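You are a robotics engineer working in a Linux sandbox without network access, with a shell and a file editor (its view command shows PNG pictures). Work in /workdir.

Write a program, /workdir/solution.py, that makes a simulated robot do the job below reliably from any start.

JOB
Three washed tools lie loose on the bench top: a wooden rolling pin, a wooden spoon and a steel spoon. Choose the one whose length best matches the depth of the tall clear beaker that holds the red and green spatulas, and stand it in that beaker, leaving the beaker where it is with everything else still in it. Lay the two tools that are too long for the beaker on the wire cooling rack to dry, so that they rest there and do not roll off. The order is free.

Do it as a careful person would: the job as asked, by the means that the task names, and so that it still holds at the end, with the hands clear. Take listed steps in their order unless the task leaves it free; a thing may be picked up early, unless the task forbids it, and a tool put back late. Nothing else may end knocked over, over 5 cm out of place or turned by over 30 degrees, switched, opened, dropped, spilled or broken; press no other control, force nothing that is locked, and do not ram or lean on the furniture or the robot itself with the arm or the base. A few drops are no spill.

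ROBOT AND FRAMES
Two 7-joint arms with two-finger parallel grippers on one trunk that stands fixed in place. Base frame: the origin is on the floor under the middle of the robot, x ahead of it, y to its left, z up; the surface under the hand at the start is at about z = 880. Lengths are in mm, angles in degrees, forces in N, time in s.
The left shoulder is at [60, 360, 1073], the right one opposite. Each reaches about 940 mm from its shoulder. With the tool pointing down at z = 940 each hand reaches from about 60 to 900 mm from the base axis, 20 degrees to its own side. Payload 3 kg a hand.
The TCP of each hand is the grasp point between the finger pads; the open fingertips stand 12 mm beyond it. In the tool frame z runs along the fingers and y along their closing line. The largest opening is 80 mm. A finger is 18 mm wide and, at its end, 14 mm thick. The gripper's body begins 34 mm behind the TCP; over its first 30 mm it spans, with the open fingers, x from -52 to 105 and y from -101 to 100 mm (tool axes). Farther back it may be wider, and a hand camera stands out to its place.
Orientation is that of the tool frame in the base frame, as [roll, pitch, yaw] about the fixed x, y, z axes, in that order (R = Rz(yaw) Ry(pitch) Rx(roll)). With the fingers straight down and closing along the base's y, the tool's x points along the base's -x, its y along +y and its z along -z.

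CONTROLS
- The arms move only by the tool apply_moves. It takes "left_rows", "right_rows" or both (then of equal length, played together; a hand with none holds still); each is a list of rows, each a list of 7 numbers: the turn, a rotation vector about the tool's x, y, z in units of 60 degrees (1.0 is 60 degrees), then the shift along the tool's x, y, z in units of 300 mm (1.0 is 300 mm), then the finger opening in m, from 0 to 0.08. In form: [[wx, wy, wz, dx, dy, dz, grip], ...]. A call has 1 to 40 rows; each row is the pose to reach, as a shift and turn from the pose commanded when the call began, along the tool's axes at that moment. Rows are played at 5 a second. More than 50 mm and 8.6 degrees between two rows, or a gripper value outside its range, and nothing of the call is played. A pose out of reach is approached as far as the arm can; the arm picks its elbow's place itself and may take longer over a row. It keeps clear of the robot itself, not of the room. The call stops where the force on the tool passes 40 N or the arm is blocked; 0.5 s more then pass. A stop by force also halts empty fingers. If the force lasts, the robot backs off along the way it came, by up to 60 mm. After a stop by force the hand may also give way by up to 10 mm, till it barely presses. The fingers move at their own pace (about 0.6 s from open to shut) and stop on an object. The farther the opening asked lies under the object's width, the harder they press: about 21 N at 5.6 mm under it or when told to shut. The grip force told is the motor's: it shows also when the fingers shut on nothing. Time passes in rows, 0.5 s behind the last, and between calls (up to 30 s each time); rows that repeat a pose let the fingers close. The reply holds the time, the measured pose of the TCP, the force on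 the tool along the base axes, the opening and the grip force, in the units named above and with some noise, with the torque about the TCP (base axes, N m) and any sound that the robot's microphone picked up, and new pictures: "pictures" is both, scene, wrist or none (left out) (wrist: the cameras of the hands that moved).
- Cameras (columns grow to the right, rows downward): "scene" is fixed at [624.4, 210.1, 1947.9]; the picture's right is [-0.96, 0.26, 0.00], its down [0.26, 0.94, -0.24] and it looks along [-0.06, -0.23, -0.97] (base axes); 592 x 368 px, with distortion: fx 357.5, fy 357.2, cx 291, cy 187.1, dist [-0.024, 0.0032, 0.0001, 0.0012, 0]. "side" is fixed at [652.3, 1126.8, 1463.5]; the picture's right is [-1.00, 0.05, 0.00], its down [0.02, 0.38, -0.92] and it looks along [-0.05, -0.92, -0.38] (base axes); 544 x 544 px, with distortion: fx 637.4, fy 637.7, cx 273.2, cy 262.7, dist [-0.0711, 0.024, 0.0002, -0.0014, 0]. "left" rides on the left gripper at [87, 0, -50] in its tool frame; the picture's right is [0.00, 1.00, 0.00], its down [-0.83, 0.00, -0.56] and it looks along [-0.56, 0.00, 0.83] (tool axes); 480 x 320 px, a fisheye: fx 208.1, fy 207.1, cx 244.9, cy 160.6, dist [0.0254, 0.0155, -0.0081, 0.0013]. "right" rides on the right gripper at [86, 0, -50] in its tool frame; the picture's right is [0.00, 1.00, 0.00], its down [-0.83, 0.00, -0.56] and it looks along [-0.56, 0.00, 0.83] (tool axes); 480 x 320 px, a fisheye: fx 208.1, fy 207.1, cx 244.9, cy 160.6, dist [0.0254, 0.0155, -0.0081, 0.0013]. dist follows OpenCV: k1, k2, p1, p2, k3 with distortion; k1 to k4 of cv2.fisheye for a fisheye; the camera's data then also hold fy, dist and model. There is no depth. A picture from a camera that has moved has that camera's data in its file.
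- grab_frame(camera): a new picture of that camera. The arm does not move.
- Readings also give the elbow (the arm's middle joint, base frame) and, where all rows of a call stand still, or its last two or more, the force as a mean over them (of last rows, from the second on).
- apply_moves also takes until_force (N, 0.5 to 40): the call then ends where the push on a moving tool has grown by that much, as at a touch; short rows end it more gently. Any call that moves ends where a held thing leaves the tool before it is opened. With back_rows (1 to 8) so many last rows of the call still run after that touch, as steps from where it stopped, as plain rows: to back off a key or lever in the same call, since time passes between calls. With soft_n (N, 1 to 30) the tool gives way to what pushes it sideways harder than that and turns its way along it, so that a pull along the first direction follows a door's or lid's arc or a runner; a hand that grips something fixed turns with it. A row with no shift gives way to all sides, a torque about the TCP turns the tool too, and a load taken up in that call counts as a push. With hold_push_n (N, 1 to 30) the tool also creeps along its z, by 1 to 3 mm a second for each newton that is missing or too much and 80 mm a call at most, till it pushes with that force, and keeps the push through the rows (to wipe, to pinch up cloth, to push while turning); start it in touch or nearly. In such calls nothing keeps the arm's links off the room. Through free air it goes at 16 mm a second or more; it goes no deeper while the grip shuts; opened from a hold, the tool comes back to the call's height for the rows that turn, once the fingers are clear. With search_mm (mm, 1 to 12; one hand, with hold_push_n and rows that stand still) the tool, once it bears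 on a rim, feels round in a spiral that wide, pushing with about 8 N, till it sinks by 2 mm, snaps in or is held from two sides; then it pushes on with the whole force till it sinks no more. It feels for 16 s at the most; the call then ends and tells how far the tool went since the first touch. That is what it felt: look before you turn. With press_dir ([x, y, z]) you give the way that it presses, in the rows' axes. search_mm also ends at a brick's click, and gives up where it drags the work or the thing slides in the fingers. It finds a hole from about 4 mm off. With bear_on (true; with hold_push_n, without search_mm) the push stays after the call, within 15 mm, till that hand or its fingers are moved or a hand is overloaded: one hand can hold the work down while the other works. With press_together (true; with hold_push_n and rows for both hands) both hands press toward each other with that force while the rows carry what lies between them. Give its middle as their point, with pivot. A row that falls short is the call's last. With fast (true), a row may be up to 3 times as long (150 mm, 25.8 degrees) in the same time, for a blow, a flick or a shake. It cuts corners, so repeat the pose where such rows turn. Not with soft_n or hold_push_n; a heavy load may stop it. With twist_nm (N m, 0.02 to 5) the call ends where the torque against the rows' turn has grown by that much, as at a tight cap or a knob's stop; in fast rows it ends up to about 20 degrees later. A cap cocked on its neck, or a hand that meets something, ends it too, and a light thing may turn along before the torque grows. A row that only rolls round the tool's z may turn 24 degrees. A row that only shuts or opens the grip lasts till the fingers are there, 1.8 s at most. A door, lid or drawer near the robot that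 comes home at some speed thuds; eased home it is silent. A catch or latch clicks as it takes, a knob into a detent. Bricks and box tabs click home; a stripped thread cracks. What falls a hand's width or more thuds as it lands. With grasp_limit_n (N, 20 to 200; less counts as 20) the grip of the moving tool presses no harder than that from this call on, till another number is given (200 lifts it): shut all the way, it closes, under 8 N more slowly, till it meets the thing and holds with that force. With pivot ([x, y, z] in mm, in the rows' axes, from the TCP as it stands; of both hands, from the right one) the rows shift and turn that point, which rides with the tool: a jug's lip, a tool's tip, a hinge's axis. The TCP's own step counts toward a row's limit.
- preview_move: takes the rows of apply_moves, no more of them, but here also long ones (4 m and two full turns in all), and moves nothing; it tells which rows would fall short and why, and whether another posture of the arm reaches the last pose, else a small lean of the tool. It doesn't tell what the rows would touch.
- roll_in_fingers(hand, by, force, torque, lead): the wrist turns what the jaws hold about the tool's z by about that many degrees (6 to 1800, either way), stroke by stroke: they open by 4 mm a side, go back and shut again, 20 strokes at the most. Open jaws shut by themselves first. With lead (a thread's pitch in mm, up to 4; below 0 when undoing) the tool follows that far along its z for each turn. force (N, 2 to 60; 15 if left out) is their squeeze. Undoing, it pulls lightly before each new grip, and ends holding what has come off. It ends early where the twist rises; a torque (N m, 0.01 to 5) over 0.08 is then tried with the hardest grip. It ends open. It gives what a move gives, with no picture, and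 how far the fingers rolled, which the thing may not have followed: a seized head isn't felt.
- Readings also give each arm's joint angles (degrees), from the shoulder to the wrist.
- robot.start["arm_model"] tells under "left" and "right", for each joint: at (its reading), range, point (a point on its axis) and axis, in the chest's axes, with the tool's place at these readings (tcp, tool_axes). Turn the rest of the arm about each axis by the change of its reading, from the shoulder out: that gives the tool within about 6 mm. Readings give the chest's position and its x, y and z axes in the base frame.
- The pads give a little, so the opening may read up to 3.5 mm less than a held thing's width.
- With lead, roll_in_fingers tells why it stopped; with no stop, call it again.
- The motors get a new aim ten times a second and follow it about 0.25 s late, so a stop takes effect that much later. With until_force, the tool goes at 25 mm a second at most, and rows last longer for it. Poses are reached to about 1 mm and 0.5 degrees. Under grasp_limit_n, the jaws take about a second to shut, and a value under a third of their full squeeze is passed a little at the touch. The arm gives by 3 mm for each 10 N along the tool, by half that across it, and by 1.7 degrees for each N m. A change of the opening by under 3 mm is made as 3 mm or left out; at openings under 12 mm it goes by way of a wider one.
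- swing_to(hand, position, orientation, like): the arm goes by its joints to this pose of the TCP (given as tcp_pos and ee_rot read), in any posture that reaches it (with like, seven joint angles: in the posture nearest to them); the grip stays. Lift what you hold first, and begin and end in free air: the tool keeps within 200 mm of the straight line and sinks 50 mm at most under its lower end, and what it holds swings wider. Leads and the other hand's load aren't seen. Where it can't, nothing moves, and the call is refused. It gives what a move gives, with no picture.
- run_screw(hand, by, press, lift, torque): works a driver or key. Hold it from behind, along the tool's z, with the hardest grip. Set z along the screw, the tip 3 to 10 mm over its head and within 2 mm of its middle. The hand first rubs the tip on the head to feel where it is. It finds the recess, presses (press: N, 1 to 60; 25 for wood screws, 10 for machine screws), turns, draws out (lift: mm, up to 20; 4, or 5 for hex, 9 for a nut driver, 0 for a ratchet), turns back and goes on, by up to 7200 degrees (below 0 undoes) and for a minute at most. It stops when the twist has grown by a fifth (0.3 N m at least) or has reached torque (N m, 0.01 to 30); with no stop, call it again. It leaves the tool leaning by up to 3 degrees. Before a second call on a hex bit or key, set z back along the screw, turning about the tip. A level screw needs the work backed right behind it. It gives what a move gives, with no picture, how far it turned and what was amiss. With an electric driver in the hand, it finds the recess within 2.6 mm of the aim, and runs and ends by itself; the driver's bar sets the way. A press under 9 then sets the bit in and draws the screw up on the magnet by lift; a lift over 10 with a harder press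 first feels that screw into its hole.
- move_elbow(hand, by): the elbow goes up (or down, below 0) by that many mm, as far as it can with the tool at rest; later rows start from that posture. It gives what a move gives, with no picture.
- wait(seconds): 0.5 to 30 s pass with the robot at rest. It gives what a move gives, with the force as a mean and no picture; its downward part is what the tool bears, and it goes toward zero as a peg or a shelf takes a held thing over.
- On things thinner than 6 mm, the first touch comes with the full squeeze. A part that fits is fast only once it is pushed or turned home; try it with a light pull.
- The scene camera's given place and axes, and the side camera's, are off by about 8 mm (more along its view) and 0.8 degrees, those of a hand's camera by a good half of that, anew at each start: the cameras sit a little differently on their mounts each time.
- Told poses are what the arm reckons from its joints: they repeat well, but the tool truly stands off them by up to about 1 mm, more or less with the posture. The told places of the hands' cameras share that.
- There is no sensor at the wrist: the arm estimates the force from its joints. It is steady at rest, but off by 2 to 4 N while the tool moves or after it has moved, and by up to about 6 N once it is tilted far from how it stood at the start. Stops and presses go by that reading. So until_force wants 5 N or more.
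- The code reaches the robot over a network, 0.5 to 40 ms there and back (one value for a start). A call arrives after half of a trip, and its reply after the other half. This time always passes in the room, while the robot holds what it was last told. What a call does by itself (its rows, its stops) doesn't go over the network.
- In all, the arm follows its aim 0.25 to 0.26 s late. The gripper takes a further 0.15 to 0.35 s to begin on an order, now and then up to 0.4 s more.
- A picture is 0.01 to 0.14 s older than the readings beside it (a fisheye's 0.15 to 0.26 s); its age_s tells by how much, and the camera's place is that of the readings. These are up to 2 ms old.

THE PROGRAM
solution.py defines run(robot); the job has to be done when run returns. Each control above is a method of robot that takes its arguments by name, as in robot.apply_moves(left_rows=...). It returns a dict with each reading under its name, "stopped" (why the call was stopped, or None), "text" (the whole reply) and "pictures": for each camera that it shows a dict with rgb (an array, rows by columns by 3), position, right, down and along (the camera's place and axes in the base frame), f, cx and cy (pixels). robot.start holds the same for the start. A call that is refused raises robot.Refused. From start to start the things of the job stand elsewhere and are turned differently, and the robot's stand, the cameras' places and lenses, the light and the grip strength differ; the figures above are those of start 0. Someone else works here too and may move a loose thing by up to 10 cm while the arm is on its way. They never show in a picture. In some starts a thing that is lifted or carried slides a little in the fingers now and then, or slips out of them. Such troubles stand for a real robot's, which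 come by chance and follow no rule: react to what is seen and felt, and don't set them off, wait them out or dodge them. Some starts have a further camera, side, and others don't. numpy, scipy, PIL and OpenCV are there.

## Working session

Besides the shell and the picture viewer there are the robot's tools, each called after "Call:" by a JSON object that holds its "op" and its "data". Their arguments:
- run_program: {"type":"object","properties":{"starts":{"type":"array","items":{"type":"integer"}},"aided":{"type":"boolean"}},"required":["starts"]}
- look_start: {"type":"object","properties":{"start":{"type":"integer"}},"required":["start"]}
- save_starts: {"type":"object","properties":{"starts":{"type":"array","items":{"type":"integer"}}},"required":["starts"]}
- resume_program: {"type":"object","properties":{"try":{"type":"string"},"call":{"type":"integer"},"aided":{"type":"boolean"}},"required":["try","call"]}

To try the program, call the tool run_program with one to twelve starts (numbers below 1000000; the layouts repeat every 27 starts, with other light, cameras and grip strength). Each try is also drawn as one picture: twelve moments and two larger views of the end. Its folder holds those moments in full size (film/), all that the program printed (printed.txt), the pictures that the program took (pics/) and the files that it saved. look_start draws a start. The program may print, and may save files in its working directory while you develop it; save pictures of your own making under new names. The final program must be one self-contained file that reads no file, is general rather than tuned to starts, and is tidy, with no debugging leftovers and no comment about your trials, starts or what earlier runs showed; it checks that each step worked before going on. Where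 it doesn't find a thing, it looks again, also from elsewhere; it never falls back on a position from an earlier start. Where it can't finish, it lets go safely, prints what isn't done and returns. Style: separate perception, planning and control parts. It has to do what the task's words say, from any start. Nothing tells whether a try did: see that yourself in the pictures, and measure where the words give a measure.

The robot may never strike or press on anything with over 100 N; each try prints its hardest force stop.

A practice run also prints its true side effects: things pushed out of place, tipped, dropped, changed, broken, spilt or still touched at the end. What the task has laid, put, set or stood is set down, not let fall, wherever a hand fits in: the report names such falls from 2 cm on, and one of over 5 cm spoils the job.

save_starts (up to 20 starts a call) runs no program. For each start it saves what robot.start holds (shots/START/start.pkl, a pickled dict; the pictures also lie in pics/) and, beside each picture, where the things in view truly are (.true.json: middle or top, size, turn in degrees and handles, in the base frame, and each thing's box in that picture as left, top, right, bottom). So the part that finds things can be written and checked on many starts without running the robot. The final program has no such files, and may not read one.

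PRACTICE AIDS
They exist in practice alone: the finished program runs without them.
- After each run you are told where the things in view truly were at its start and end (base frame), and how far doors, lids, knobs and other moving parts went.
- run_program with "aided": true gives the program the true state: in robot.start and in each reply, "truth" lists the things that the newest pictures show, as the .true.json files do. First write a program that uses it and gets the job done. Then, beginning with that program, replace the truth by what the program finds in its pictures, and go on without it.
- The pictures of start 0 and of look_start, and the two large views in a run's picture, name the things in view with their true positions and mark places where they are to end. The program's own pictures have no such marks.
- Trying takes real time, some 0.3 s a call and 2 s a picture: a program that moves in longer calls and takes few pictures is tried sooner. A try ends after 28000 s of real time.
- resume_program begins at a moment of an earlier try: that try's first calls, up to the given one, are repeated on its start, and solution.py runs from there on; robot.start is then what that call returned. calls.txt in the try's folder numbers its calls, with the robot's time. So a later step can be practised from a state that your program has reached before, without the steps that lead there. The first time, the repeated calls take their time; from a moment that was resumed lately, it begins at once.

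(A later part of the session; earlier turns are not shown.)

```bash
cd /workdir && cat src/b4_eyes.py src/b2_bench.py
```

```text
class Eyes:
    """Takes pictures with the hands' cameras and keeps the scene up to date with them."""

    CLEAR_WOOD, CLEAR_STEEL, CLEAR_BEAKER = 0.6, 0.56, 0.55
    SEEN_TOOL, SEEN_DROPPED, SEEN_CLOSE, SEEN_RAISED, SEEN_RACK = 0.45, 0.35, 0.4, 0.3, 0.18
    SEEN_BEAKER, SEEN_UPRIGHT, SEEN_NEWCOMER = 0.4, 0.35, 0.43

    def __init__(self, robot, scene):
        self.robot, self.scene = robot, scene
        self.mounts = {}
        self.doubted, self.lenience = [], 0.0

    def look(self, arm):
        picture = self.robot.grab_frame(camera=arm.side)["pictures"][arm.side]
        view = View(picture, (arm.at, arm.axes, arm.width))
        if arm.side not in self.mounts:
            self.mounts[arm.side] = mount_error(view)
        view.position += arm.axes @ self.mounts[arm.side]
        return view

    def _open_bench(self):
        return (170.0, self.scene.left_edge - 680.0), (1050.0, self.scene.left_edge + 40.0)

    def trays(self, views):
        top = TopView(views, (150.0, -300.0), (1000.0, 1000.0), BENCH_Z + 4.0, 4.0)
        self.scene.trays = find_trays(top) or self.scene.trays

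    def rack(self, views):
        """Finds the rack, where it was or anywhere else; returns whether it was seen."""
        top = TopView(views, *self._open_bench(), BENCH_Z + RACK_HEIGHT, 4.0)
        rack = find_rack(top, self.scene.trays)
        if self.scene.rack:
            rack = best_of([fit_rack(views, self.scene.rack, 10.0), rack])
        seen = rack.score >= self.SEEN_RACK - self.lenience
        if seen:
            self.scene.rack = rack
        return seen

    def is_clear(self, tool):
        place = self.scene.tools.get(tool)
        return bool(place) and place.score >= (self.CLEAR_WOOD if tool.wooden else self.CLEAR_STEEL)

    def tools(self, views, wanted):
        """Searches for those tools that are not clear yet; returns whether all are clear then."""
        tools = self.scene.tools
        for tool in sorted(wanted, key=lambda tool: -tool.length):
            if not self.is_clear(tool):
                places = tool_candidates(tool, views, *self._open_bench(), self.scene)
                place = self._likeliest(tool, places)
                least = tools[tool].score if tool in tools else self.SEEN_TOOL - self.lenience
                if place.score >= least:
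                    tools[tool] = place
        return all(self.is_clear(tool) for tool in wanted)

    def dropped(self, tool, views, earlier):
        """Searches for a spoon among what has changed since earlier views from the same poses."""
        others, edge = self.scene.other_tools(tool), self.scene.left_edge
        views = [view.since(old).without(others) for view, old in zip(views, earlier)]
        place = self._likeliest(tool, dropped_candidates(
            tool, views, (300.0, edge - 520.0), (1000.0, edge + 160.0), self.scene))
        known = self.scene.tools.get(tool)
        if place.score >= (known.score - 0.1 if known else self.SEEN_DROPPED):
            self.scene.tools[tool] = place

    def _likeliest(self, tool, places):
        """The best of the places; one that is in doubt, or on the bench's edge, counts for less."""
        def doubts(place):
            return 2 * (place.at[0] < BENCH_FRONT) + sum(
                other is tool and level_distance(place.at, at) < 30.0 for other, at in self.doubted)

        return best_of(replace(place, score=place.score - 0.08 * doubts(place)) for place in places)

    def doubt(self, tool):
        """Notes that the tool was not where it seemed to be, so that other places come first."""
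        self.doubted.append((tool, self.scene.tools[tool].at))

    def widen_search(self):
        """Lets fainter findings count from now on, and those that were in doubt."""
        self.doubted, self.lenience = [], self.lenience + 0.05

    def track(self, tool, view, slack=15.0):
        """Finds a tool again from close by; returns how far it has moved, infinite if unseen.

        A shift along the tool counts only beyond the slack.
        """
        known = self.scene.tools[tool]
        raised = not tool.wooden and known.at[2] > BENCH_Z + 3.0
        place = fit_tool(tool, [view], known, 10.0)
        if place.score < (0.7 if tool.wooden else 0.5) and not raised:
            slid = best_of(fit_tool(tool, [view], replace(known, at=known.point(along)), 15.0)
                           for along in (-90, -60, -30, 0, 30, 60, 90))
            place = slid if slid.score > place.score + 0.05 else place
        if place.score < (self.SEEN_RAISED if raised else self.SEEN_CLOSE):
            return math.inf
        self.scene.tools[tool] = place = resting(tool, place, self.scene.bearers)
        along, across, _ = known.local(place.at)
        return math.hypot(max(abs(along) - slack, 0.0), across) + abs(place.yaw - known.yaw)

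    def neighbours(self, tool, view):
        """Sharpens the places of the tools that lie near one."""
        for other, known in self.scene.tools.items():
            if other is not tool and level_distance(known.at, self.scene.tools[tool].at) < 250.0:
                place = fit_tool(other, [view], known, 8.0)
                if place.score > (0.7 if other.wooden else 0.5):
                    self.scene.tools[other] = place

    def spot_beaker(self, view):
        """The thing in a picture that looks most like the beaker."""
        guess = beaker_guess([view], (450.0, -300.0), (1060.0, 800.0), self.scene.trays)
        return fit_beaker([view], guess, 0.0)

    def measure_beaker(self, views, guess):
        """Measures the beaker in close pictures; returns whether it was seen."""
        beaker = fit_beaker(views, guess, 12.0)
        if beaker.score >= self.SEEN_BEAKER:
            self.scene.beaker = beaker
        return beaker.score >= self.SEEN_BEAKER

    def beaker_in_place(self, view):
        rim, _, rate = fit_rim([view], self.scene.beaker, 0.0)
        return rate >= 0.3 and level_distance(rim, self.scene.beaker.rim) < 10.0

    def upright(self, view, tool, frame, along, end_shown):
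        upright = fit_upright(view, tool, frame, along, end_shown)
        return upright if upright.score >= self.SEEN_UPRIGHT else None

    def newcomer(self, before, after):
        return newcomer_rate(before, after, self.scene.beaker) >= self.SEEN_NEWCOMER


class TopView:
    """A level patch of the room as seen from straight above, merged from several views."""

    def __init__(self, views, low, high, z, step):
        self.views, self.low, self.step = views, np.array(low[:2], dtype=float), step
        ticks = [np.arange(low[k], high[k], step) for k in (0, 1)]
        self.points = np.stack(np.meshgrid(*ticks, [z], indexing="ij"), axis=-1)[:, :, 0]
        self.pixels = [view.project(self.points) for view in views]
        self.weights = [(view.read(view.room, pixels) > 0.99)
                        * (300.0 / np.linalg.norm(self.points - view.position, axis=-1)) ** 6
                        for view, pixels in zip(views, self.pixels)]
        self.seen = sum(self.weights) > 1e-3

    def merged(self, feature):
        """The named map of the views, each counting most where it is nearest."""
        total = sum(weight * view.read(getattr(view, feature), pixels)
                    for view, pixels, weight in zip(self.views, self.pixels, self.weights))
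        return (self.seen * total / (sum(self.weights) + 1e-9)).astype(np.float32)

    def free_of(self, blocks, margin):
        free = self.seen.copy()
        flat = self.points * (1, 1, 0)
        for block in blocks:
            free &= block.distance(flat) > margin
        return free

    def excess(self, feature, free, gain):
        """How far a map stands above the level of the bench around it; gain sets the fineness."""
        values = self.merged(feature)
        usual = np.median(values[free]) if free.any() else 0.0
        levels = np.clip(128 + gain * free * (values - usual), 0, 255).astype(np.uint8)
        around = cv2.medianBlur(levels, int(100 / self.step) * 2 + 1)
        return free * (levels.astype(np.float32) - around) / gain

    def matches(self, evidence, parts, free, period, count):
        """The best places where the evidence fills each part of a shape and is missing around it.

        A part has rows of (place along the shape, half width). What lies beyond the shape's ends
        counts most, so that a long edge is not taken for a handle.
        """
        rim = 22.0
        reach = int((max(np.hypot(*part[:, :2].T).max() for part in parts) + rim) / self.step)
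        ticks = np.arange(-reach, reach + 1) * self.step
        cells = np.stack(np.meshgrid(ticks, ticks, [0.0], indexing="ij"), axis=-1)[:, :, 0]
        evidence = (free * evidence).astype(np.float32)
        best, best_yaw = np.full(free.shape, -1.0), np.zeros(free.shape)
        for yaw in np.arange(0.0, period, 5.0):
            along, across, _ = np.moveaxis(Place(np.zeros(3), yaw).local(cells), -1, 0)
            gaps = np.array([np.maximum(np.abs(across) - np.interp(along, *part[:, :2].T),
                                        np.maximum(part[0, 0] - along, along - part[-1, 0]))
                             for part in parts])
            beyond = (np.abs(across) < 5.0) & (gaps.min(axis=0) > 9.0)
            around = (gaps.min(axis=0) > 5.0) + 14.0 * beyond
            rates = []
            for gap in gaps:
                inside, ring = gap < 1.0, around * (gap < rim)
                kernel = (inside / inside.sum() - ring / ring.sum()).astype(np.float32)
                rates.append(cv2.filter2D(evidence, -1, kernel, borderType=cv2.BORDER_CONSTANT))
            rate = (np.min(rates, axis=0) + np.mean(rates, axis=0)) / 2
            best_yaw[rate > best] = yaw
            best = np.maximum(best, rate)
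        places = []
        for _ in range(count):
            peak = np.unravel_index(np.argmax(best), best.shape)
            places.append(Place(self.points[peak], best_yaw[peak], score=float(best[peak])))
            best[np.linalg.norm(self.points - self.points[peak], axis=-1) < 30.0] = -1.0
        return places


def find_trays(top):
    """The baking trays, known by their red liners, as one low box and one for what they hold.

    The boxes lie along the nearest liner's right border and run on to the patch's near side.
    """
    red = cv2.morphologyEx((top.merged("redness") > 0.5).astype(np.uint8), cv2.MORPH_CLOSE,
                           np.ones((5, 5), np.uint8))
    count, labels, stats, _ = cv2.connectedComponentsWithStats(red)
    large = [k for k in range(1, count) if stats[k, 2:4].min() * top.step > 200.0]
    if not large:
        return []
    sure, liners = top.points[np.isin(labels, large)], top.points[red > 0]
    liners = liners[(liners[:, 0] <= sure[:, 0].max()) & (liners[:, 1] > sure[:, 1].min() - 40.0)]

    def border(yaw):
        across = liners @ heading(yaw + 90)
        return (across < np.percentile(across, 0.2) + 12.0).sum()

    frame = Place(BENCH_Z * UP, max(np.arange(-12.0, 12.1, 0.5), key=border))
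    low, high = np.percentile(frame.local(liners), (0.2, 99.9), axis=0)[:, :2]
    low[0] = min(low[0], top.low[0])
    place, (length, width) = Place(frame.point(*(low + high) / 2), frame.yaw), high - low
    return [Block(place, length + 2 * TRAY_RIM, width + 2 * TRAY_RIM, BENCH_Z + 26.0),
            Block(place, length - 40.0, width - 40.0, BENCH_Z + 75.0)]


def placed(points, poses):
    """A shape's points at many poses, which are rows of (x, y, z, yaw, pitch)."""
    turns = Rotation.from_euler("ZY", poses[:, 3:5] * (1, -1), degrees=True).as_matrix()
    return np.einsum("nij,kj->nki", turns, points) + poses[:, None, :3]


def fit_rack(views, guess, spread):
    """Lays the rack's frame on the outermost wires in the pictures."""
    half_length, half_width = np.array(RACK_SIZE) / 2 - 2.0
    corners = [(a * half_length, b * half_width, RACK_HEIGHT - 2.0)
               for a, b in ((1, 1), (-1, 1), (-1, -1), (1, -1), (1, 1))]
    frame, tangents = along_polyline(corners, 12.0)
    inward = np.cross(UP, tangents)

    def score(poses):
        total, seen = 0.0, 0.0
        for view in views:
            wire, inner, outer = (view.project(placed(frame + shift * inward, poses))
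                                  for shift in (0.0, 7.0, -9.0))
            shown = view.read(view.room, inner) * view.read(view.room, outer)
            fit = (view.read(view.glints, wire) + view.read(view.busy, inner)
                   - view.read(view.glints, outer) - view.read(view.busy, outer))
            total, seen = total + (shown * fit).sum(axis=1) / 2, seen + shown.sum(axis=1)
        return total / np.maximum(seen, len(frame) / 2)

    pose, rate = best_fit(score, (*guess.at[:2], BENCH_Z, guess.yaw, 0.0),
                          (spread, spread, 0.0, 4.0, 0.0), 200)
    return Place(pose[:3], pose[3], score=rate)


def find_rack(top, blocks):
    """The wire rack: a patch of fine detail of the rack's size."""
    length, width = RACK_SIZE
    halves = [np.array([(a, width / 2), (a + length / 2, width / 2)]) for a in (-length / 2, 0.0)]
    guesses = top.matches(top.merged("busy"), halves, top.free_of(blocks, 5.0), 180.0, 6)
    return best_of(fit_rack(top.views, guess, 18.0) for guess in guesses)


def resting(tool, place, blocks):
    """The place with the height and pitch that the tool takes on the things under it.

    A spoon whose handle is seen to be higher than that leans on something, and keeps its pitch.
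    """
    level = Place(at_height(place.at, BENCH_Z), place.yaw)
    along = tool.underside[:, 0]
    rise = ground(level.world(tool.underside), blocks, -5.0) - BENCH_Z - tool.underside[:, 2]
    behind, ahead = along < 0, along > 0
    slopes = (rise[ahead] - rise[behind, None]) / (along[ahead] - along[behind, None])
    lifts = rise[behind, None] - slopes * along[behind, None]
    slope = slopes[np.unravel_index(np.argmax(lifts), lifts.shape)]
    if may_lean(tool, place):
        slope = min(slope, math.sin(math.radians(place.pitch)))
    return replace(place, at=level.point(up=max((rise - slope * along).max(), 0.0)),
                   pitch=math.degrees(math.asin(np.clip(slope, -0.8, 0.8))))


def may_lean(tool, place):
    return not tool.wooden and place.pitch < -4.0


def silhouette(edge, tangents, side, eye):
    """One side's outline of a round tool in its own frame, and which of it the eye can see."""
    along, half, height = edge.T
    toward = np.array([0.0, eye[1], eye[2] - height[0]])
    distance = np.linalg.norm(toward)
    toward /= distance
    aside = side * np.cross(toward, (1.0, 0.0, 0.0))
    sine = np.clip((half + tangents[:, 1] / tangents[:, 0] * (eye[0] - along)) / distance, -1, 1)
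    offsets = np.outer(half * sine, toward) + np.outer(half * np.sqrt(1 - sine ** 2), aside)
    body = along[half > 0.9 * half.max()]
    shoulder = np.clip(along, body[0], body[-1])
    passed = (along - shoulder) / (along - eye[0] + 1e-6)
    hidden = (passed > 0) & (np.hypot(passed * distance + half * sine, half) < half.max() + 4.0)
    ahead = side * (tangents * (1, 0, 0) + np.outer(tangents[:, 1], aside))
    return edge * (1, 0, 1) + offsets, ahead, ~hidden & (np.abs(sine) < 1)


def outline_rates(tool, views, poses, sigma):
    """How well the tool's outline, at each of many poses, follows the edges in the pictures."""
    pieces = [along_polyline(part, 4.0) for part in tool.parts]
    edge, tangents = (np.concatenate(arrays) for arrays in zip(*pieces))
    members = np.repeat(np.eye(len(pieces)), [len(points) for points, _ in pieces], axis=0)
    members *= 1.0 + 2.0 * np.abs(tangents[:, 1:2])
    seen = 0.1 * members.sum(axis=0)
    total = 0.35 * seen
    for view, side in itertools.product(views, (-1, 1)):
        points, ahead, bare = edge * (1, side, 1), tangents * (side, 1, side), True
        if tool is ROLLING_PIN:
            eye = Place(poses[0, :3], poses[0, 3]).local(view.position)
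            points, ahead, bare = silhouette(edge, tangents, side, eye)
        world = placed(points, poses)
        fit, light, warmth, shown = view.crossings(world, placed(points + ahead, poses) - world,
                                                   sigma)
        outward = placed(points + np.cross(UP, ahead), poses) - world
        contrast = (view.sample(view.surface, world - 3.0 * outward)
                    - view.sample(view.surface, world + 7.0 * outward))
        warmer, lighter, busier = np.moveaxis(contrast.clip(-1.0, 1.0), -1, 0)
        if tool.wooden:
            fit = 0.25 * fit + 0.375 * np.maximum(warmer - warmth, lighter - light)
        else:
            fit = 0.6 * fit + 0.4 * busier
        weight = bare * shown * (400.0 / np.linalg.norm(world - view.position, axis=-1)) ** 2
        total, seen = total + (weight * fit) @ members, seen + weight @ members
    rates = total / seen
    return 0.7 * rates.mean(axis=1) + 0.3 * rates.min(axis=1)


def fit_tool(tool, views, guess, spread):
    """Lays the tool's outline on the pictures, near a guess; a leaning spoon turns on its bowl."""
    def standing(poses):
        lift = BOWL * (np.sin(np.radians(guess.pitch)) - np.sin(np.radians(poses[:, 4])))
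        return poses + np.outer(lift, (0, 0, 1, 0, 0))

    pose = np.array([*guess.at, guess.yaw, guess.pitch])
    reach = np.array([spread, spread, 0.0, 4.0, 8.0 * may_lean(tool, guess)])
    for sigma, share in ((2.0, 1.0), (0.9, 0.4)):
        pose, rate = best_fit(lambda poses: outline_rates(tool, views, standing(poses), sigma),
                              pose, share * reach, 160, 4)
    return Place(standing(pose[None])[0, :3], pose[3], pose[4], rate)


def tool_candidates(tool, views, low, high, scene):
    """Places in a patch of the bench that look like the tool, with scores of about 0 to 1."""
    larger = [block for other, place in scene.tools.items() if other.length > tool.length
              for block in other.blocks(place)]
    views, blocks = [view.without(larger) for view in views], larger + scene.trays
    top = TopView(views, low, high, BENCH_Z + tool.top / 2 + 4.0, max(tool.length / 100, 3.0))
    if tool.wooden:
        free = top.free_of(blocks, 6.0)
        evidence = np.maximum(ramp(top.excess("warmth", free, 500.0), 0.015, 0.07),
                              ramp(top.excess("light", free, 80.0), 0.15, 0.55))
    else:
        free = top.free_of(blocks + scene.bearers, 6.0)
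        evidence = top.merged("busy")
    for guess in top.matches(evidence, tool.parts, free, tool.period, 5):
        place = fit_tool(tool, views, resting(tool, guess, scene.bearers), 10.0)
        yield replace(resting(tool, place, scene.bearers), score=(guess.score + place.score) / 2)


def dropped_candidates(tool, views, low, high, scene):
    """Places of a spoon that is new in the views, with its handle lying or leaning on anything."""
    top = TopView(views, low, high, BENCH_Z + 22.0, 3.0)
    bowl, free = tool.parts[-1] - (BOWL, 0.0, 0.0), top.free_of(scene.other_tools(tool), 4.0)
    for spot in top.matches(top.merged("busy"), [bowl], free, 180.0, 5):
        guesses = [resting(tool, Place(spot.at - BOWL * heading(yaw), yaw, pitch), scene.bearers)
                   for yaw in range(0, 360, 5) for pitch in (0.0, -12.0, -22.0, -32.0)]
        poses = np.array([(*guess.at, guess.yaw, guess.pitch) for guess in guesses])
        rates = outline_rates(tool, views, poses, 2.0)
        place = best_of(fit_tool(tool, views, guesses[k], 12.0) for k in np.argsort(-rates)[:3])
        yield replace(resting(tool, place, scene.bearers), score=(spot.score + place.score) / 2)
```

```bash
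cd /workdir && cat src/a_head.py; cat dev/drop.py dev/fall.py dev/log.py
```

```text
"""Stand the washed tool that fits in the tall beaker and lay the two longer ones on the rack.

Lengths are in mm and angles in degrees, in the robot's base frame. The file has four parts:
geometry, perception, planning and control.
"""
import contextlib
import copy
import itertools
import math
import warnings
from collections import Counter
from dataclasses import dataclass, field, replace
from functools import cached_property

import cv2
import numpy as np
from scipy.spatial.transform import Rotation

# --------------------------------------------------------------------------------------------
# Geometry
# --------------------------------------------------------------------------------------------

UP = np.array([0.0, 0.0, 1.0])
BENCH_Z = 880.0
BENCH_FRONT = 215.0
RACK_HEIGHT = 18.0
RACK_SIZE = (400.0, 260.0)
TRAY_RIM = 20.0
BEAKER_HEIGHT = 172.0
BEAKER_RADIUS = 54.5
RIM_BAND = 9.0
FINGERTIP = 12.0
BOWL = 65.0  # from the steel spoon's middle to that of its bowl
LEFT_SHOULDER = np.array([60.0, 360.0, 1073.0])
RIGHT_SHOULDER = np.array([60.0, -360.0, 1073.0])
SHOULDERS = {"left": LEFT_SHOULDER, "right": RIGHT_SHOULDER}


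def heading(angle):
    """The level unit vector at this angle from the base's x."""
    return np.array([math.cos(math.radians(angle)), math.sin(math.radians(angle)), 0.0])


def bearing(vector):
    return math.degrees(math.atan2(vector[1], vector[0]))


def wrap(angle, period=360.0):
    return (angle + period / 2) % period - period / 2


def level_distance(a, b):
    return math.hypot(a[0] - b[0], a[1] - b[1])


def at_height(point, z):
    return np.array([point[0], point[1], z], dtype=float)


@dataclass(frozen=True, eq=False)
class Pose:
    """A hand's pose. With no tilt and roll the fingers point down and the camera looks toward az.

    tilt leans the fingers toward az and roll toward az + 90. az is not wrapped, so that it also
    tells which way round the wrist has turned.
    """
    at: np.ndarray
    az: float
    tilt: float = 0.0
    roll: float = 0.0

    @cached_property
    def axes(self):
        turn = Rotation.from_euler("ZXY", [self.az, self.roll, -self.tilt], degrees=True)
        return turn.as_matrix() @ np.diag([-1.0, 1.0, -1.0])

    def moved(self, shift):
        return replace(self, at=self.at + shift)

    def backed(self, distance):
        return self.moved(-distance * self.axes[:, 2])

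    def raised_to(self, z):
        return replace(self, at=at_height(self.at, z))

    def toward(self, other, share):
        return Pose(self.at + share * (other.at - self.at),
                    self.az + share * (other.az - self.az),
                    self.tilt + share * (other.tilt - self.tilt),
                    self.roll + share * (other.roll - self.roll))

    def steps_to(self, other, step, turn):
        """Poses on the straight way to the other, at most a step and a turn apart."""
        swing = math.hypot(abs(other.az - self.az) + abs(other.roll - self.roll),
                           other.tilt - self.tilt)
        count = math.ceil(max(np.linalg.norm(other.at - self.at) / step, swing / turn, 1e-3))
        return [self.toward(other, (k + 1) / count) for k in range(count)]


@dataclass(frozen=True, eq=False)
class Place:
    """How a thing lies: the point under its middle, its long axis and how well it was seen."""
    at: np.ndarray
    yaw: float
    pitch: float = 0.0
    score: float = 0.0

    @cached_property
    def axes(self):
        return Rotation.from_euler("ZY", [self.yaw, -self.pitch], degrees=True).as_matrix()

    def point(self, along=0.0, across=0.0, up=0.0):
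        return self.world((along, across, up))

    def local(self, points):
        """Points of the base frame as (along, across, up)."""
        return (np.asarray(points) - self.at) @ self.axes

    def world(self, points):
        return np.asarray(points) @ self.axes.T + self.at


@dataclass(frozen=True, eq=False)
class Tool:
    """A washed tool.

    Its profile has rows of (place along it, half width, height of that edge); joints are the
    rows at which its handles and its body or bowl meet.
    """
    name: str
    profile: tuple
    joints: tuple
    wooden: bool
    top: float
    grip_places: tuple

    @property
    def length(self):
        return self.profile[-1][0] - self.profile[0][0]

    @property
    def period(self):
        """The turn after which it looks the same again."""
        return 180.0 if self.profile[1][0] == -self.profile[-2][0] else 360.0

    @cached_property
    def parts(self):
        cuts = (0, *self.joints, len(self.profile) - 1)
        return [np.array(self.profile[a:b + 1], dtype=float) for a, b in zip(cuts, cuts[1:])]

    def section(self, along):
        """Half width and height at these places along the tool."""
        places, halves, heights = np.array(self.profile, dtype=float).T
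        return np.interp(along, places, halves), np.interp(along, places, heights)

    @cached_property
    def underside(self):
        """Points of its outline, at the height of its underside there."""
        along = np.linspace(-self.length / 2, self.length / 2, int(self.length / 14))
        half, height = self.section(along)
        low = np.maximum(height - np.maximum(half, 4.0), 0.0)
        return np.concatenate([np.column_stack([along, side * half, low]) for side in (-1, 1)])

    def blocks(self, place):
        """Boxes round its stretches as it lies at this place."""
        blocks = []
        for (a, half_a, high_a), (b, half_b, high_b) in zip(self.profile, self.profile[1:]):
            half, middle = max(half_a, half_b), place.point((a + b) / 2)
            top = middle[2] + min(max(high_a, high_b) + half, self.top)
            blocks.append(Block(Place(middle, place.yaw), b - a, 2 * half, top))
        return blocks


ROLLING_PIN = Tool(
    "rolling pin",
    ((-210, 7, 27.5), (-202, 11, 27.5), (-165, 12, 27.5), (-133, 10, 27.5), (-130, 26, 27.5),
     (-120, 27.5, 27.5), (120, 27.5, 27.5), (130, 26, 27.5), (133, 10, 27.5), (165, 12, 27.5),
     (202, 11, 27.5), (210, 7, 27.5)),
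    joints=(4, 7), wooden=True, top=55.0, grip_places=(0.0,))
WOODEN_SPOON = Tool(
    "wooden spoon",
    ((-149.5, 2, 6.5), (-143, 6.2, 6.5), (64, 4.7, 7), (74, 12, 9), (84, 18, 11), (97, 22.5, 12),
     (110, 24, 12), (127, 21.5, 12), (140, 15, 12), (149.5, 5, 12)),
    joints=(2,), wooden=True, top=16.0, grip_places=(15.0, -15.0, 45.0, -45.0))
STEEL_SPOON = Tool(
    "steel spoon",
    ((-94.5, 3, 4), (-90, 6, 3.5), (-70, 6, 3), (-50, 5.3, 5), (-30, 4.5, 8), (5, 3.2, 13),
     (29, 3.2, 15), (33, 6, 14), (39, 13, 13), (48, 17.5, 13), (60, 19.5, 13), (74, 17.5, 14),
     (85, 12.5, 15), (92, 6.5, 16), (94.5, 2, 16)),
    joints=(6,), wooden=False, top=18.0, grip_places=(5.5, 17.0, -20.0, -50.0, 60.0))
TOOLS = (STEEL_SPOON, ROLLING_PIN, WOODEN_SPOON)


@dataclass(frozen=True, eq=False)
class Beaker:
    """rim is the middle of its mouth; az runs away from the robot, between the two spatulas."""
    rim: np.ndarray
    radius: float
    az: float
    handle_tips: tuple
    score: float

    @property
    def floor_z(self):
        return BENCH_Z + 4.0

    @property
    def depth(self):
        return self.rim[2] - self.floor_z

    @property
    def block(self):
        """A box round it and the spatulas."""
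        top = max(tip[2] for tip in self.handle_tips)
        return Block(Place(self.rim, self.az), 120.0, 150.0, top)


@dataclass(frozen=True, eq=False)
class Upright:
    """A hanging spoon: its two ends, and the side (+1 left, -1 right) that its hollow faces."""
    top: np.ndarray
    tip: np.ndarray
    facing: int
    score: float


@dataclass(frozen=True, eq=False)
class Block:
    """An upright box that the hands have to keep out of."""
    place: Place
    length: float
    width: float
    top: float

    def distance(self, points):
        local = self.place.local(points)
        beside = np.abs(local[..., :2]) - (self.length / 2, self.width / 2)
        above = np.asarray(points)[..., 2] - self.top
        return np.maximum(beside.max(axis=-1), above)

    @property
    def corners(self):
        """Near right, near left, far right and far left, looking along the box."""
        return self.place.world([(a * self.length / 2, b * self.width / 2, 0.0)
                                 for a in (-1, 1) for b in (-1, 1)])


def ground(points, blocks, margin):
    """The height of what lies under points, or within margin of being under them."""
    flat = np.asarray(points) * (1, 1, 0)
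    heights = np.full(flat.shape[:-1], BENCH_Z)
    for block in blocks:
        heights = np.where(block.distance(flat) < margin, np.maximum(heights, block.top), heights)
    return heights


@dataclass
class Scene:
    """What is known of the bench."""
    tools: dict = field(default_factory=dict)
    rack: Place = None
    trays: list = field(default_factory=list)
    beaker: Beaker = None

    @property
    def left_edge(self):
        """The y at which the trays end the open bench."""
        return self.trays[0].corners[::2, 1].mean() if self.trays else 150.0

    @property
    def rims(self):
        """The trays' raised edge toward the open bench, and that toward the beaker."""
        if not self.trays:
            return []
        tray, yaw = self.trays[0], self.trays[0].place.yaw
        right = Place(tray.place.point(across=(TRAY_RIM - tray.width) / 2), yaw)
        far = Place(tray.place.point(along=(tray.length - TRAY_RIM) / 2), yaw)
        return [replace(tray, place=right, width=TRAY_RIM),
                replace(tray, place=far, length=TRAY_RIM)]

    @property
    def bearers(self):
        """The raised things that a tool may lie on, the rack first."""
        return [Block(self.rack, *RACK_SIZE, BENCH_Z + RACK_HEIGHT)] + self.rims

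    def obstacles(self, but):
        """All things but the rack and one tool."""
        return self.rims + self.trays[1:] + [self.beaker.block] + self.other_tools(but)

    def other_tools(self, but):
        return [block for tool, place in self.tools.items() if tool is not but
                for block in tool.blocks(place)]


class Setback(Exception):
    """A step did not work; the job looks round again and goes on from what it sees."""


DROPS=[0.35,0.55,0.72]; _DR={'n':0}
_lb=Job.lower_into_beaker
def _lower(s,tool):
    if not DROPS: return _lb(s,tool)
    a=s.left; above=beaker_path(s.scene.beaker,tool.length-HANDOVER_GRIP)[0]
    way=way_round_trays(a.pose,above,s.scene); steps=a._steps(way,20.0,5.0)
    s.maybe_standing=True
    a.move(*steps[:max(1,int(len(steps)*DROPS.pop(0)))],step=21.0,turn=5.1); a.grip(44.0); _DR['n']+=1
    _say('DROP',_r(a.at)); raise Setback('test drop at %s'%_r(a.at))
Job.lower_into_beaker=_lower
Job.PATIENCE=5
_wt=Job.waiting
Job.waiting=lambda s:[] if s.standing else _wt(s)


import os, random
class _End(BaseException): pass
def _wayviews(s):
    return [s.look_from(s.left,p) for p in way_views(s.scene)]
_sv=Job.survey
def _survey(s):
    s.near=_wayviews(s); _sv(s)
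Job.survey=_survey
def _lower(s,tool):
    a=s.left; hang=tool.length-HANDOVER_GRIP; above=beaker_path(s.scene.beaker,hang)[0]
    way=way_to_beaker(a.pose,above,hang,s.scene); steps=a._steps(way,20.0,5.0); print("reach",a.can_reach(*steps[1::2]),[round(p.az) for p in way],len(steps))
    share=random.Random(os.urandom(8)).uniform(0.35,0.9); n=max(1,int(len(steps)*share))
    s.maybe_standing=True
    a.move(*steps[:n],step=21.0,turn=5.1); at=a.at; tip=a.at+hang*replace(a.pose,tilt=a.pose.tilt-HANDOVER_TILT).axes[:,2]; q=_r(a.joints); az=round(a.pose.az)
    a.grip(20.0); a.grip(44.0)
    s.clear_hands(); _wayviews(s); t=TRUTH['spoon']; o=(s.scene.beaker.rim[0]-890,s.scene.left_edge,0)
    print('share %.2f'%share,'tip',_r(tip-o),az,q,'lies',_r(np.array(t['centre'])-o),t['yaw'],t['tilt'])
    s.left.go_home(rest_poses(s.scene)[0]); s.eyes.look(s.left)
    s.right.opening=80.0
    for i,p in enumerate(survey_poses(s.scene)[:2]):
        (s.right.move if i else s.right.go_home)(p); s.eyes.look(s.right)
    d=lambda x:{k:d(v) for k,v in vars(x).items() if k!='axes'} if hasattr(x,'__dataclass_fields__') else [d(v) for v in x] if isinstance(x,list) else x
    pickle.dump(dict(at=at,trays=d(s.scene.trays),rack=d(s.scene.rack),beaker=d(s.scene.beaker),tools={t.name:d(p) for t,p in s.scene.tools.items()}),open('state.pkl','wb'))
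    raise _End()
Job.lower_into_beaker=_lower
_run2=run
def run(robot):
    try: _run2(robot)
    except _End: pass


import pickle, sys, time as _time
LOG=[]; TRUTH={}; TRACE=open('trace.txt','w')
_KEY={ROLLING_PIN:'rolling pin',WOODEN_SPOON:'wooden spoon',STEEL_SPOON:'spoon'}
_T=[0.0]
def _say(*a): print(_T[0],*a,file=TRACE,flush=True)
def _caller(skip):
    f=sys._getframe(2)
    while f.f_code.co_name in skip or f.f_code.co_name.startswith('<'): f=f.f_back
    return f
def _r(v,n=0): return np.round(v,n).astype(int if n==0 else float).tolist()
def _err(name,p,period=360):
    t=TRUTH.get(name)
    if not t: return ''
    c=t.get('centre',t.get('top')); l=Place(np.array([*c[:2],880.]),t['yaw']).local(p.at)
    return 'err %s'%_r([l[0],l[1],wrap(p.yaw-t['yaw'],period)],1)
def _pl(p): return '%s yaw %.0f p %.0f s %.2f'%(_r(p.at),p.yaw,p.pitch,p.score)
_tm=Arm.try_move
def _try_move(s,*w,**k):
    r=_tm(s,*w,**k); d=s.readings; p=w[-1]; _T[0]=d['time_s']; f=_caller(('move','feel','look_from'))
    _say('M',f.f_code.co_name,s.side[0],_r(p.at),round(p.az),round(p.tilt),round(p.roll),'e',_r(s.at-p.at),'q',_r(s.joints),'F',_r(d[s.side+'_ft_force']),'w',s.width,r or '')
    if r and 'as much as was asked' not in r: r='%s %s %s'%(d['time_s'],f.f_code.co_name,r.split('; the comm')[0].split('): ')[-1][:60])
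    return r
Arm.try_move=_try_move
_sw=Arm.swing
def _swing(s,p,j):
    _sw(s,p,j); _T[0]=s.readings['time_s']; _say('S',s.side[0],_r(s.at),_r(s.joints),'w',s.width)
Arm.swing=_swing
_gr=Arm.grip
def _grip(s,o):
    _gr(s,o); _T[0]=s.readings['time_s']; _say('G',s.side[0],o,'w',s.width)
Arm.grip=_grip
_cr=Arm.can_reach
def _can(s,*w):
    r=_cr(s,*w)
    if not r: _say('X',_caller(()).f_code.co_name,s.side[0],_r(w[-1].at),round(w[-1].az),round(w[-1].tilt),round(w[-1].roll))
    return r
Arm.can_reach=_can
class _Rob:
    def __init__(s,r): s._r=r
    def __getattr__(s,n): return getattr(s._r,n)
    def grab_frame(s,**k):
        r=s._r.grab_frame(**k); s.last=r
        for t in r.get('truth') or []: TRUTH[t['name']]=t
        return r
_lk=Eyes.look
def _look(s,arm):
    v=_lk(s,arm); r=s.robot.last; f=_caller(('look_from',))
    LOG.append(dict(cam=arm.side,tag=f.f_code.co_name.replace('overlook','survey'),line=f.f_lineno,pic={k:x for k,x in r['pictures'][arm.side].items() if k!='rgb'},T=dict(TRUTH),seen={t['name'] for t in r.get('truth') or []},at=arm.at,axes=arm.axes,width=arm.width,t=_T[0],pose=(arm.pose.at,arm.pose.az,arm.pose.tilt,arm.pose.roll),mount=s.mounts[arm.side]))
    pickle.dump(LOG,open('log.pkl','wb')); _say('L',len(LOG)-1,arm.side[0],f.f_code.co_name)
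    return v
Eyes.look=_look
def _wrap(name,show):
    old=getattr(Eyes,name)
    def new(s,*a):
        t=_time.process_time(); r=old(s,*a); _say('E',name,show(s,r,*a),'cpu %.1f'%(_time.process_time()-t)); return r
    setattr(Eyes,name,new)
def _bk(s):
    b=s.scene.beaker
    if not b: return ''
    t=TRUTH.get('tool beaker')
    return '%s r %.1f az %.1f s %.2f %s'%(_r(b.rim,1),b.radius,b.az,b.score,'err %s'%_r(b.rim[:2]-t['centre'][:2],1) if t else '')
_wrap('trays',lambda s,r,*a:'edge %.0f'%s.scene.left_edge)
_wrap('rack',lambda s,r,*a:'%s %s'%(r,s.scene.rack and _pl(s.scene.rack)+' '+_err('rack',s.scene.rack,180)))
_wrap('tools',lambda s,r,*a:'%s '%r+' | '.join('%s %s %s'%(t.name[:3],_pl(p),_err(_KEY[t],p,t.period)) for t,p in s.scene.tools.items()))
_wrap('dropped',lambda s,r,t,*a:t in s.scene.tools and '%s %s T %s'%(_pl(s.scene.tools[t]),_err(_KEY[t],s.scene.tools[t]),TRUTH and [TRUTH['spoon'][k] for k in('centre','yaw','tilt')]))
_wrap('track',lambda s,r,t,*v:'%s moved %.1f %s %s'%(t.name[:3],r,_pl(s.scene.tools[t]),_err(_KEY[t],s.scene.tools[t],t.period)))
_wrap('spot_beaker',lambda s,r,*a:'%s az %.0f s %.2f'%(_r(r.rim),r.az,r.score))
for _n in('measure_beaker','beaker_in_place'): _wrap(_n,lambda s,r,*a:'%s %s'%(r,_bk(s)))
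_wrap('upright',lambda s,r,v,t,f,*a:r and 'top %s tip %s facing %d s %.2f'%(_r(r.top-f.at,1),_r(r.tip-f.at,1),r.facing,r.score))
_wrap('newcomer',lambda s,r,b,a:'%s %.2f'%(r,newcomer_rate(b,a,s.scene.beaker)))
_run=run
def run(robot):
    _run(_Rob(robot)); print('time',_T[0])
```

```bash
cd /workdir && cat src/b1_view.py; cat dev/sub.py dev/rep.py dev/tr.sh
```

```text
# --------------------------------------------------------------------------------------------
# Perception
# --------------------------------------------------------------------------------------------

# The light side face of a finger, as (x, distance out from the pad, z) in the tool frame.
FINGER_FACE = np.array([(10.2, 17.7, -20.8), (9.0, 9.7, -3.0), (9.0, 9.7, 12.0), (9.0, 14.0, 12.0),
                        (9.6, 14.8, -3.6), (11.0, 24.6, -20.7), (10.7, 25.0, -31.0)])


def blur(image, sigma):
    return cv2.GaussianBlur(image, (0, 0), sigma)


def ramp(values, low, high):
    return np.clip((values - low) / (high - low), 0.0, 1.0)


def prominence(image, gain, window):
    """How far an image stands above the median of its surroundings; gain sets the fineness."""
    levels = np.clip(128 + gain * (image - np.median(image)), 0, 255).astype(np.uint8)
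    return (levels.astype(np.float32) - cv2.medianBlur(levels, window)) / gain


def best_fit(score, guess, spread, samples=300, rounds=7):
    """Maximises score, which rates many rows of parameters at once, by a narrowing search."""
    random = np.random.default_rng(0)
    best, spread = np.array(guess, dtype=float), np.array(spread, dtype=float)
    for _ in range(rounds):
        trials = best + spread * random.uniform(-1, 1, (samples, len(best)))
        trials[0] = best
        rates = score(trials)
        best, spread = trials[np.argmax(rates)], 0.55 * spread
    return best, float(rates.max())


def best_of(findings):
    return max(findings, key=lambda finding: finding.score)


class View:
    """A picture with its camera's model and the maps that the finders read."""

    def __init__(self, picture, hand=None):
        """hand is (TCP, tool axes, opening) for a camera that rides on a gripper."""
        self.rgb = picture["rgb"].astype(np.float32)
        self.position = np.array(picture["position"], dtype=float)
        self.axes = np.array([picture["right"], picture["down"], picture["along"]], dtype=float)
        self.focal = np.array([picture["f"], picture.get("fy", picture["f"])])
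        self.centre = np.array([picture["cx"], picture["cy"]])
        self.dist = np.append(picture.get("dist", ()), np.zeros(5))
        self.fisheye = picture.get("model") == "fisheye"
        self.hand = hand

    def project(self, points):
        """Pixels of points of the base frame; far outside the picture for points behind it."""
        local = ((np.asarray(points) - self.position) @ self.axes.T).astype(np.float32)
        x, y, z = local[..., 0], local[..., 1], local[..., 2]
        k = self.dist.astype(np.float32)
        if self.fisheye:
            radius = np.hypot(x, y) + 1e-6
            angle = np.arctan2(radius, z)
            a2 = angle * angle
            scale = angle * (1 + a2 * (k[0] + a2 * (k[1] + a2 * (k[2] + a2 * k[3])))) / radius
            u, v, seen = x * scale, y * scale, angle < 1.08
        else:
            x, y = x / np.maximum(z, 1.0), y / np.maximum(z, 1.0)
            r2 = x * x + y * y
            scale = 1 + r2 * (k[0] + r2 * (k[1] + r2 * k[4]))
            u = x * scale + 2 * k[2] * x * y + k[3] * (r2 + 2 * x * x)
            v = y * scale + k[2] * (r2 + 2 * y * y) + 2 * k[3] * x * y
            seen = (z > 1.0) & (r2 < 2.0)
        pixels = np.stack([u, v], axis=-1) * self.focal + self.centre
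        return np.where(seen[..., None], pixels, -1e3).astype(np.float32)

    @staticmethod
    def read(image, pixels):
        """The image's values at an array of pixels; zero outside it."""
        flat = pixels.reshape(-1, pixels.shape[-2], 2)
        values = cv2.remap(image, flat, None, cv2.INTER_LINEAR)
        return values.reshape(pixels.shape[:-1] + image.shape[2:])

    def sample(self, image, points):
        return self.read(image, self.project(points))

    @cached_property
    def room(self):
        """1 where the picture shows the room, 0 on its border and on the camera's own gripper."""
        mask = np.zeros(self.rgb.shape[:2], np.float32)
        mask[3:-3, 3:-3] = 1
        if self.hand:
            at, axes, opening = self.hand
            parts = [[(x, side * (opening / 2 + y), z) for x in (-11, 12)
                      for y, z in ((-1, 14), (16, 14), (-1, -5), (27, -20), (27, -34), (8, -34))]
                     for side in (-1, 1)]
            parts += [[(x, y + dy, -32) for x in (-30, 34) for dy in (0, 10)]
                      for y in range(-100, 100, 10)]
            for part in parts:
                self._blank(mask, np.array(part) @ axes.T + at)
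            mask[-24:] = 0
        return mask

    def _blank(self, mask, corners):
        pixels = self.project(corners)
        pixels = pixels[pixels[:, 0] > -500]
        if len(pixels) > 2:
            cv2.fillConvexPoly(mask, cv2.convexHull(pixels.round().astype(np.int32)), 0)

    def without(self, blocks):
        """The same view, with what lies in or behind these boxes left out."""
        view = copy.copy(self)
        view.room = self.room.copy()
        for block in blocks:
            self._blank(view.room, [at_height(corner, z) for corner in block.corners
                                    for z in (block.place.at[2], block.top)])
        return view

    def changes(self, earlier):
        """1 on detail that differs from an earlier view from the same pose."""
        now, then, near = blur(self.light, 0.6), blur(earlier.light, 0.6), np.ones((3, 3))
        now -= blur(np.clip(now - then, -0.1, 0.1), 25.0)
        drift = cv2.calcOpticalFlowFarneback(100 * now, 100 * then, None, 0.5, 2, 61, 3, 5, 1.1, 0)
        pixels = np.dstack(np.indices(now.shape, np.float32)[::-1])
        then = self.read(then, pixels + drift.clip(-3.0, 3.0))
        change = np.maximum(now - cv2.dilate(then, near), cv2.erode(then, near) - now)
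        return blur(ramp(change, 0.02, 0.1), 0.8)

    def since(self, earlier):
        """The same view, in which only detail counts that an earlier one from here did not show."""
        view, fresh = copy.copy(self), self.changes(earlier)
        view.busy = self.busy * fresh
        view.surface = np.dstack([self.surface[..., :2], view.busy])
        view.edges = {sigma: slopes * cv2.dilate(fresh, np.ones((3, 3)))[..., None]
                      for sigma, slopes in self.edges.items()}
        return view

    @cached_property
    def light(self):
        """Brightness on a logarithmic scale, so that edges count alike in shade and in glare."""
        return np.log(self.rgb[..., :2].mean(axis=-1) + 25.0)

    @cached_property
    def redness(self):
        red, green = blur(self.rgb[..., 0], 0.7), blur(self.rgb[..., 1], 0.7)
        return (red - green) / (red + green + 40.0)

    @cached_property
    def tint(self):
        """How much redder than its surroundings a narrow thing is; below zero for a green one."""
        return self.room * prominence(self.redness, 400.0, 31)

    @cached_property
    def red(self):
        return blur(ramp(self.tint, 0.05, 0.2), 1.2)

    @cached_property
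    def green(self):
        return blur(ramp(-self.tint, 0.012, 0.045), 1.2)

    @cached_property
    def glints(self):
        """1 on thin light lines."""
        return self.room * blur(ramp(self.ridges, self.grain, self.grain + 0.03), 0.8)

    @cached_property
    def dark_lines(self):
        return self.room * blur(ramp(-prominence(self.light, 80.0, 17), 0.02, 0.2), 0.8)

    @cached_property
    def warmth(self):
        """How much more orange than the steel bench, which has the colour of the light."""
        red, green = self.rgb[..., 0], self.rgb[..., 1]
        return blur((red - green) / (0.5 * (red + green) + 130.0), 0.6)

    @cached_property
    def ridges(self):
        return blur(self.light, 0.8) - blur(self.light, 1.8)

    @cached_property
    def grain(self):
        """The strength of the ridges on smooth surfaces."""
        energy = blur(np.abs(self.ridges), 3.0)
        return max(float(np.percentile(energy[blur(self.room, 4.0) > 0.99], 25)), 0.002)

    @cached_property
    def busy(self):
        """0 on smooth surfaces, 1 on fine detail."""
        return ramp(blur(np.abs(self.ridges), 1.0), 1.3 * self.grain, 1.3 * self.grain + 0.022)

    @cached_property
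    def surface(self):
        """Warmth, light and detail, each in units of the step from the bench to a tool."""
        return np.dstack([self.warmth / 0.05, blur(self.light, 0.6) / 0.35, self.busy])

    def _slopes(self, image, sigma, floor):
        smooth = blur(image, sigma)
        slope = np.dstack([cv2.Sobel(smooth, -1, 1, 0), cv2.Sobel(smooth, -1, 0, 1)]) / 8
        return slope / (np.linalg.norm(slope, axis=-1, keepdims=True) + floor / sigma)

    @cached_property
    def edges(self):
        """Gradients of light and of warmth, each at most 1 long, at a coarse and a fine scale."""
        return {sigma: np.dstack([self._slopes(self.light, sigma, 0.012 + self.grain),
                                  self._slopes(self.warmth, sigma, 0.008)])
                for sigma in (2.0, 0.9)}

    def crossings(self, points, tangents, sigma):
        """How well the picture's edges follow a curve, point by point.

        Returns the fit of edges of any kind, the rise of light and of warmth toward the curve's
        left as seen from the camera, and whether each point is in view.
        """
        pixels = self.project(points)
        along = self.project(points + 0.5 * tangents) - pixels
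        along /= np.linalg.norm(along, axis=-1, keepdims=True) + 1e-9
        tx, ty = along[..., 0], along[..., 1]
        slope = self.read(self.edges[sigma], pixels)
        light = slope[..., 0] * ty - slope[..., 1] * tx
        warmth = slope[..., 2] * ty - slope[..., 3] * tx
        fit = np.abs(light) - np.abs(slope[..., 0] * tx + slope[..., 1] * ty)
        return fit, light, warmth, self.read(self.room, pixels)


def along_polyline(corners, step):
    """Evenly spaced points on a polyline, with its unit tangents there."""
    corners = np.asarray(corners, dtype=float)
    sides = np.diff(corners, axis=0)
    lengths = np.linalg.norm(sides, axis=1)
    ends = np.cumsum(lengths)
    run = np.arange(step / 2, ends[-1], step)
    index = np.searchsorted(ends, run)
    tangents = sides[index] / lengths[index, None]
    return corners[index + 1] - (ends[index] - run)[:, None] * tangents, tangents


def mount_error(view):
    """How far a hand's camera sits from its told place, in tool axes, judged by the fingers."""
    points, tangents = along_polyline(FINGER_FACE, 1.5)
    at, axes, opening = view.hand

    def score(shifts, sigma):
        total = 0.0
        for side in (-1, 1):
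            face = (points + (0, opening / 2, 0)) * (1, side, 1) - shifts[:, None]
            fit, light, _, _ = view.crossings(face @ axes.T + at,
                                              (tangents * (1, side, 1)) @ axes.T, sigma)
            total += (fit - side * light).mean(axis=1) / 2
        return total

    shift, _ = best_fit(lambda s: score(s, 2.0), np.zeros(3), (12, 10, 12), 2500, 3)
    shift, rate = best_fit(lambda s: score(s, 0.9), shift, (3, 2, 3), 500, 6)
    return shift if rate > 1.0 else np.zeros(3)
def sub(p,*pairs):
    s=open(p).read()
    for a,b in pairs:
        if isinstance(a,tuple):
            i=s.index(a[0]); j=s.index(a[1],i) if a[1] else len(s); s=s[:i]+b+s[j:]
        else:
            assert a in s,(p,a); s=s.replace(a,b)
    open(p,'w').write(s)
import sys,glob,pickle,re,numpy as np
for d in sorted(glob.glob('/workdir/runs/%s_*'%sys.argv[1]),key=lambda d:int(d.split('start')[1])):
    T=open(d+'/trace.txt').read().splitlines(); out=[]
    for l in T:
        w=l.split()
        if w[1]=='M' and w[2]=='set_down' and 'asked' in l:
            e=re.search(r' e \[.*?(-?\d+)\]',l).group(1); out.append('dn%s'%e)
        if w[1]=='M' and w[2] in('lower_into_beaker','pick') and 'asked' in l: out.append(w[2][:3]+re.search(r' e \[.*?(-?\d+)\]',l).group(1))
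        if w[1]=='E' and w[2]=='newcomer': out.append('new'+w[4])
        if w[1]=='E' and w[2]=='upright': out.append('up'+(w[-3] if w[3]!='None' else 'None'))
        if w[1]=='E' and w[2]=='spot_beaker': out.append('spot'+w[-3])
        if w[1]=='E' and w[2]=='measure_beaker': out.append('bk'+l.split(' az ')[-1].split(' cpu')[0].replace(' s ','/').replace(' err ','').replace(' ',''))
        if w[1]=='E' and w[2]=='tools' and w[3]=='False': out.append('T?')
        if w[1]=='E' and w[2]=='rack' and w[3]=='False': out.append('R?')
        if w[1]=='E' and w[2]=='rack_moved' and w[3]=='True': out.append('RACKMOVED')
        if w[1]=='E' and w[2]=='track' and float(w[5])>=5: out.append('%s~%s'%(w[3],w[5]))
        if w[1]=='G' and w[3]=='0.0': out.append('G%s%s'%(w[2],w[5]))
    print(d.split('start')[1],' '.join(out),'X%d'%sum(l.split()[1]=='X' for l in T))
# usage: tr.sh run t0 t1 [width]
awk -v a=$2 -v b=$3 '$1>=a && $1<=b' /workdir/runs/$1/trace.txt | sed 's/, /,/g; s/stopped in row//; s/the force on the tool changed by as much.*/TOUCH/; s/ cpu.*//' | { if [ -z "$Q" ]; then sed 's/ q \[[^]]*\]//'; else cat; fi; } | cut -c1-${4:-200}
```

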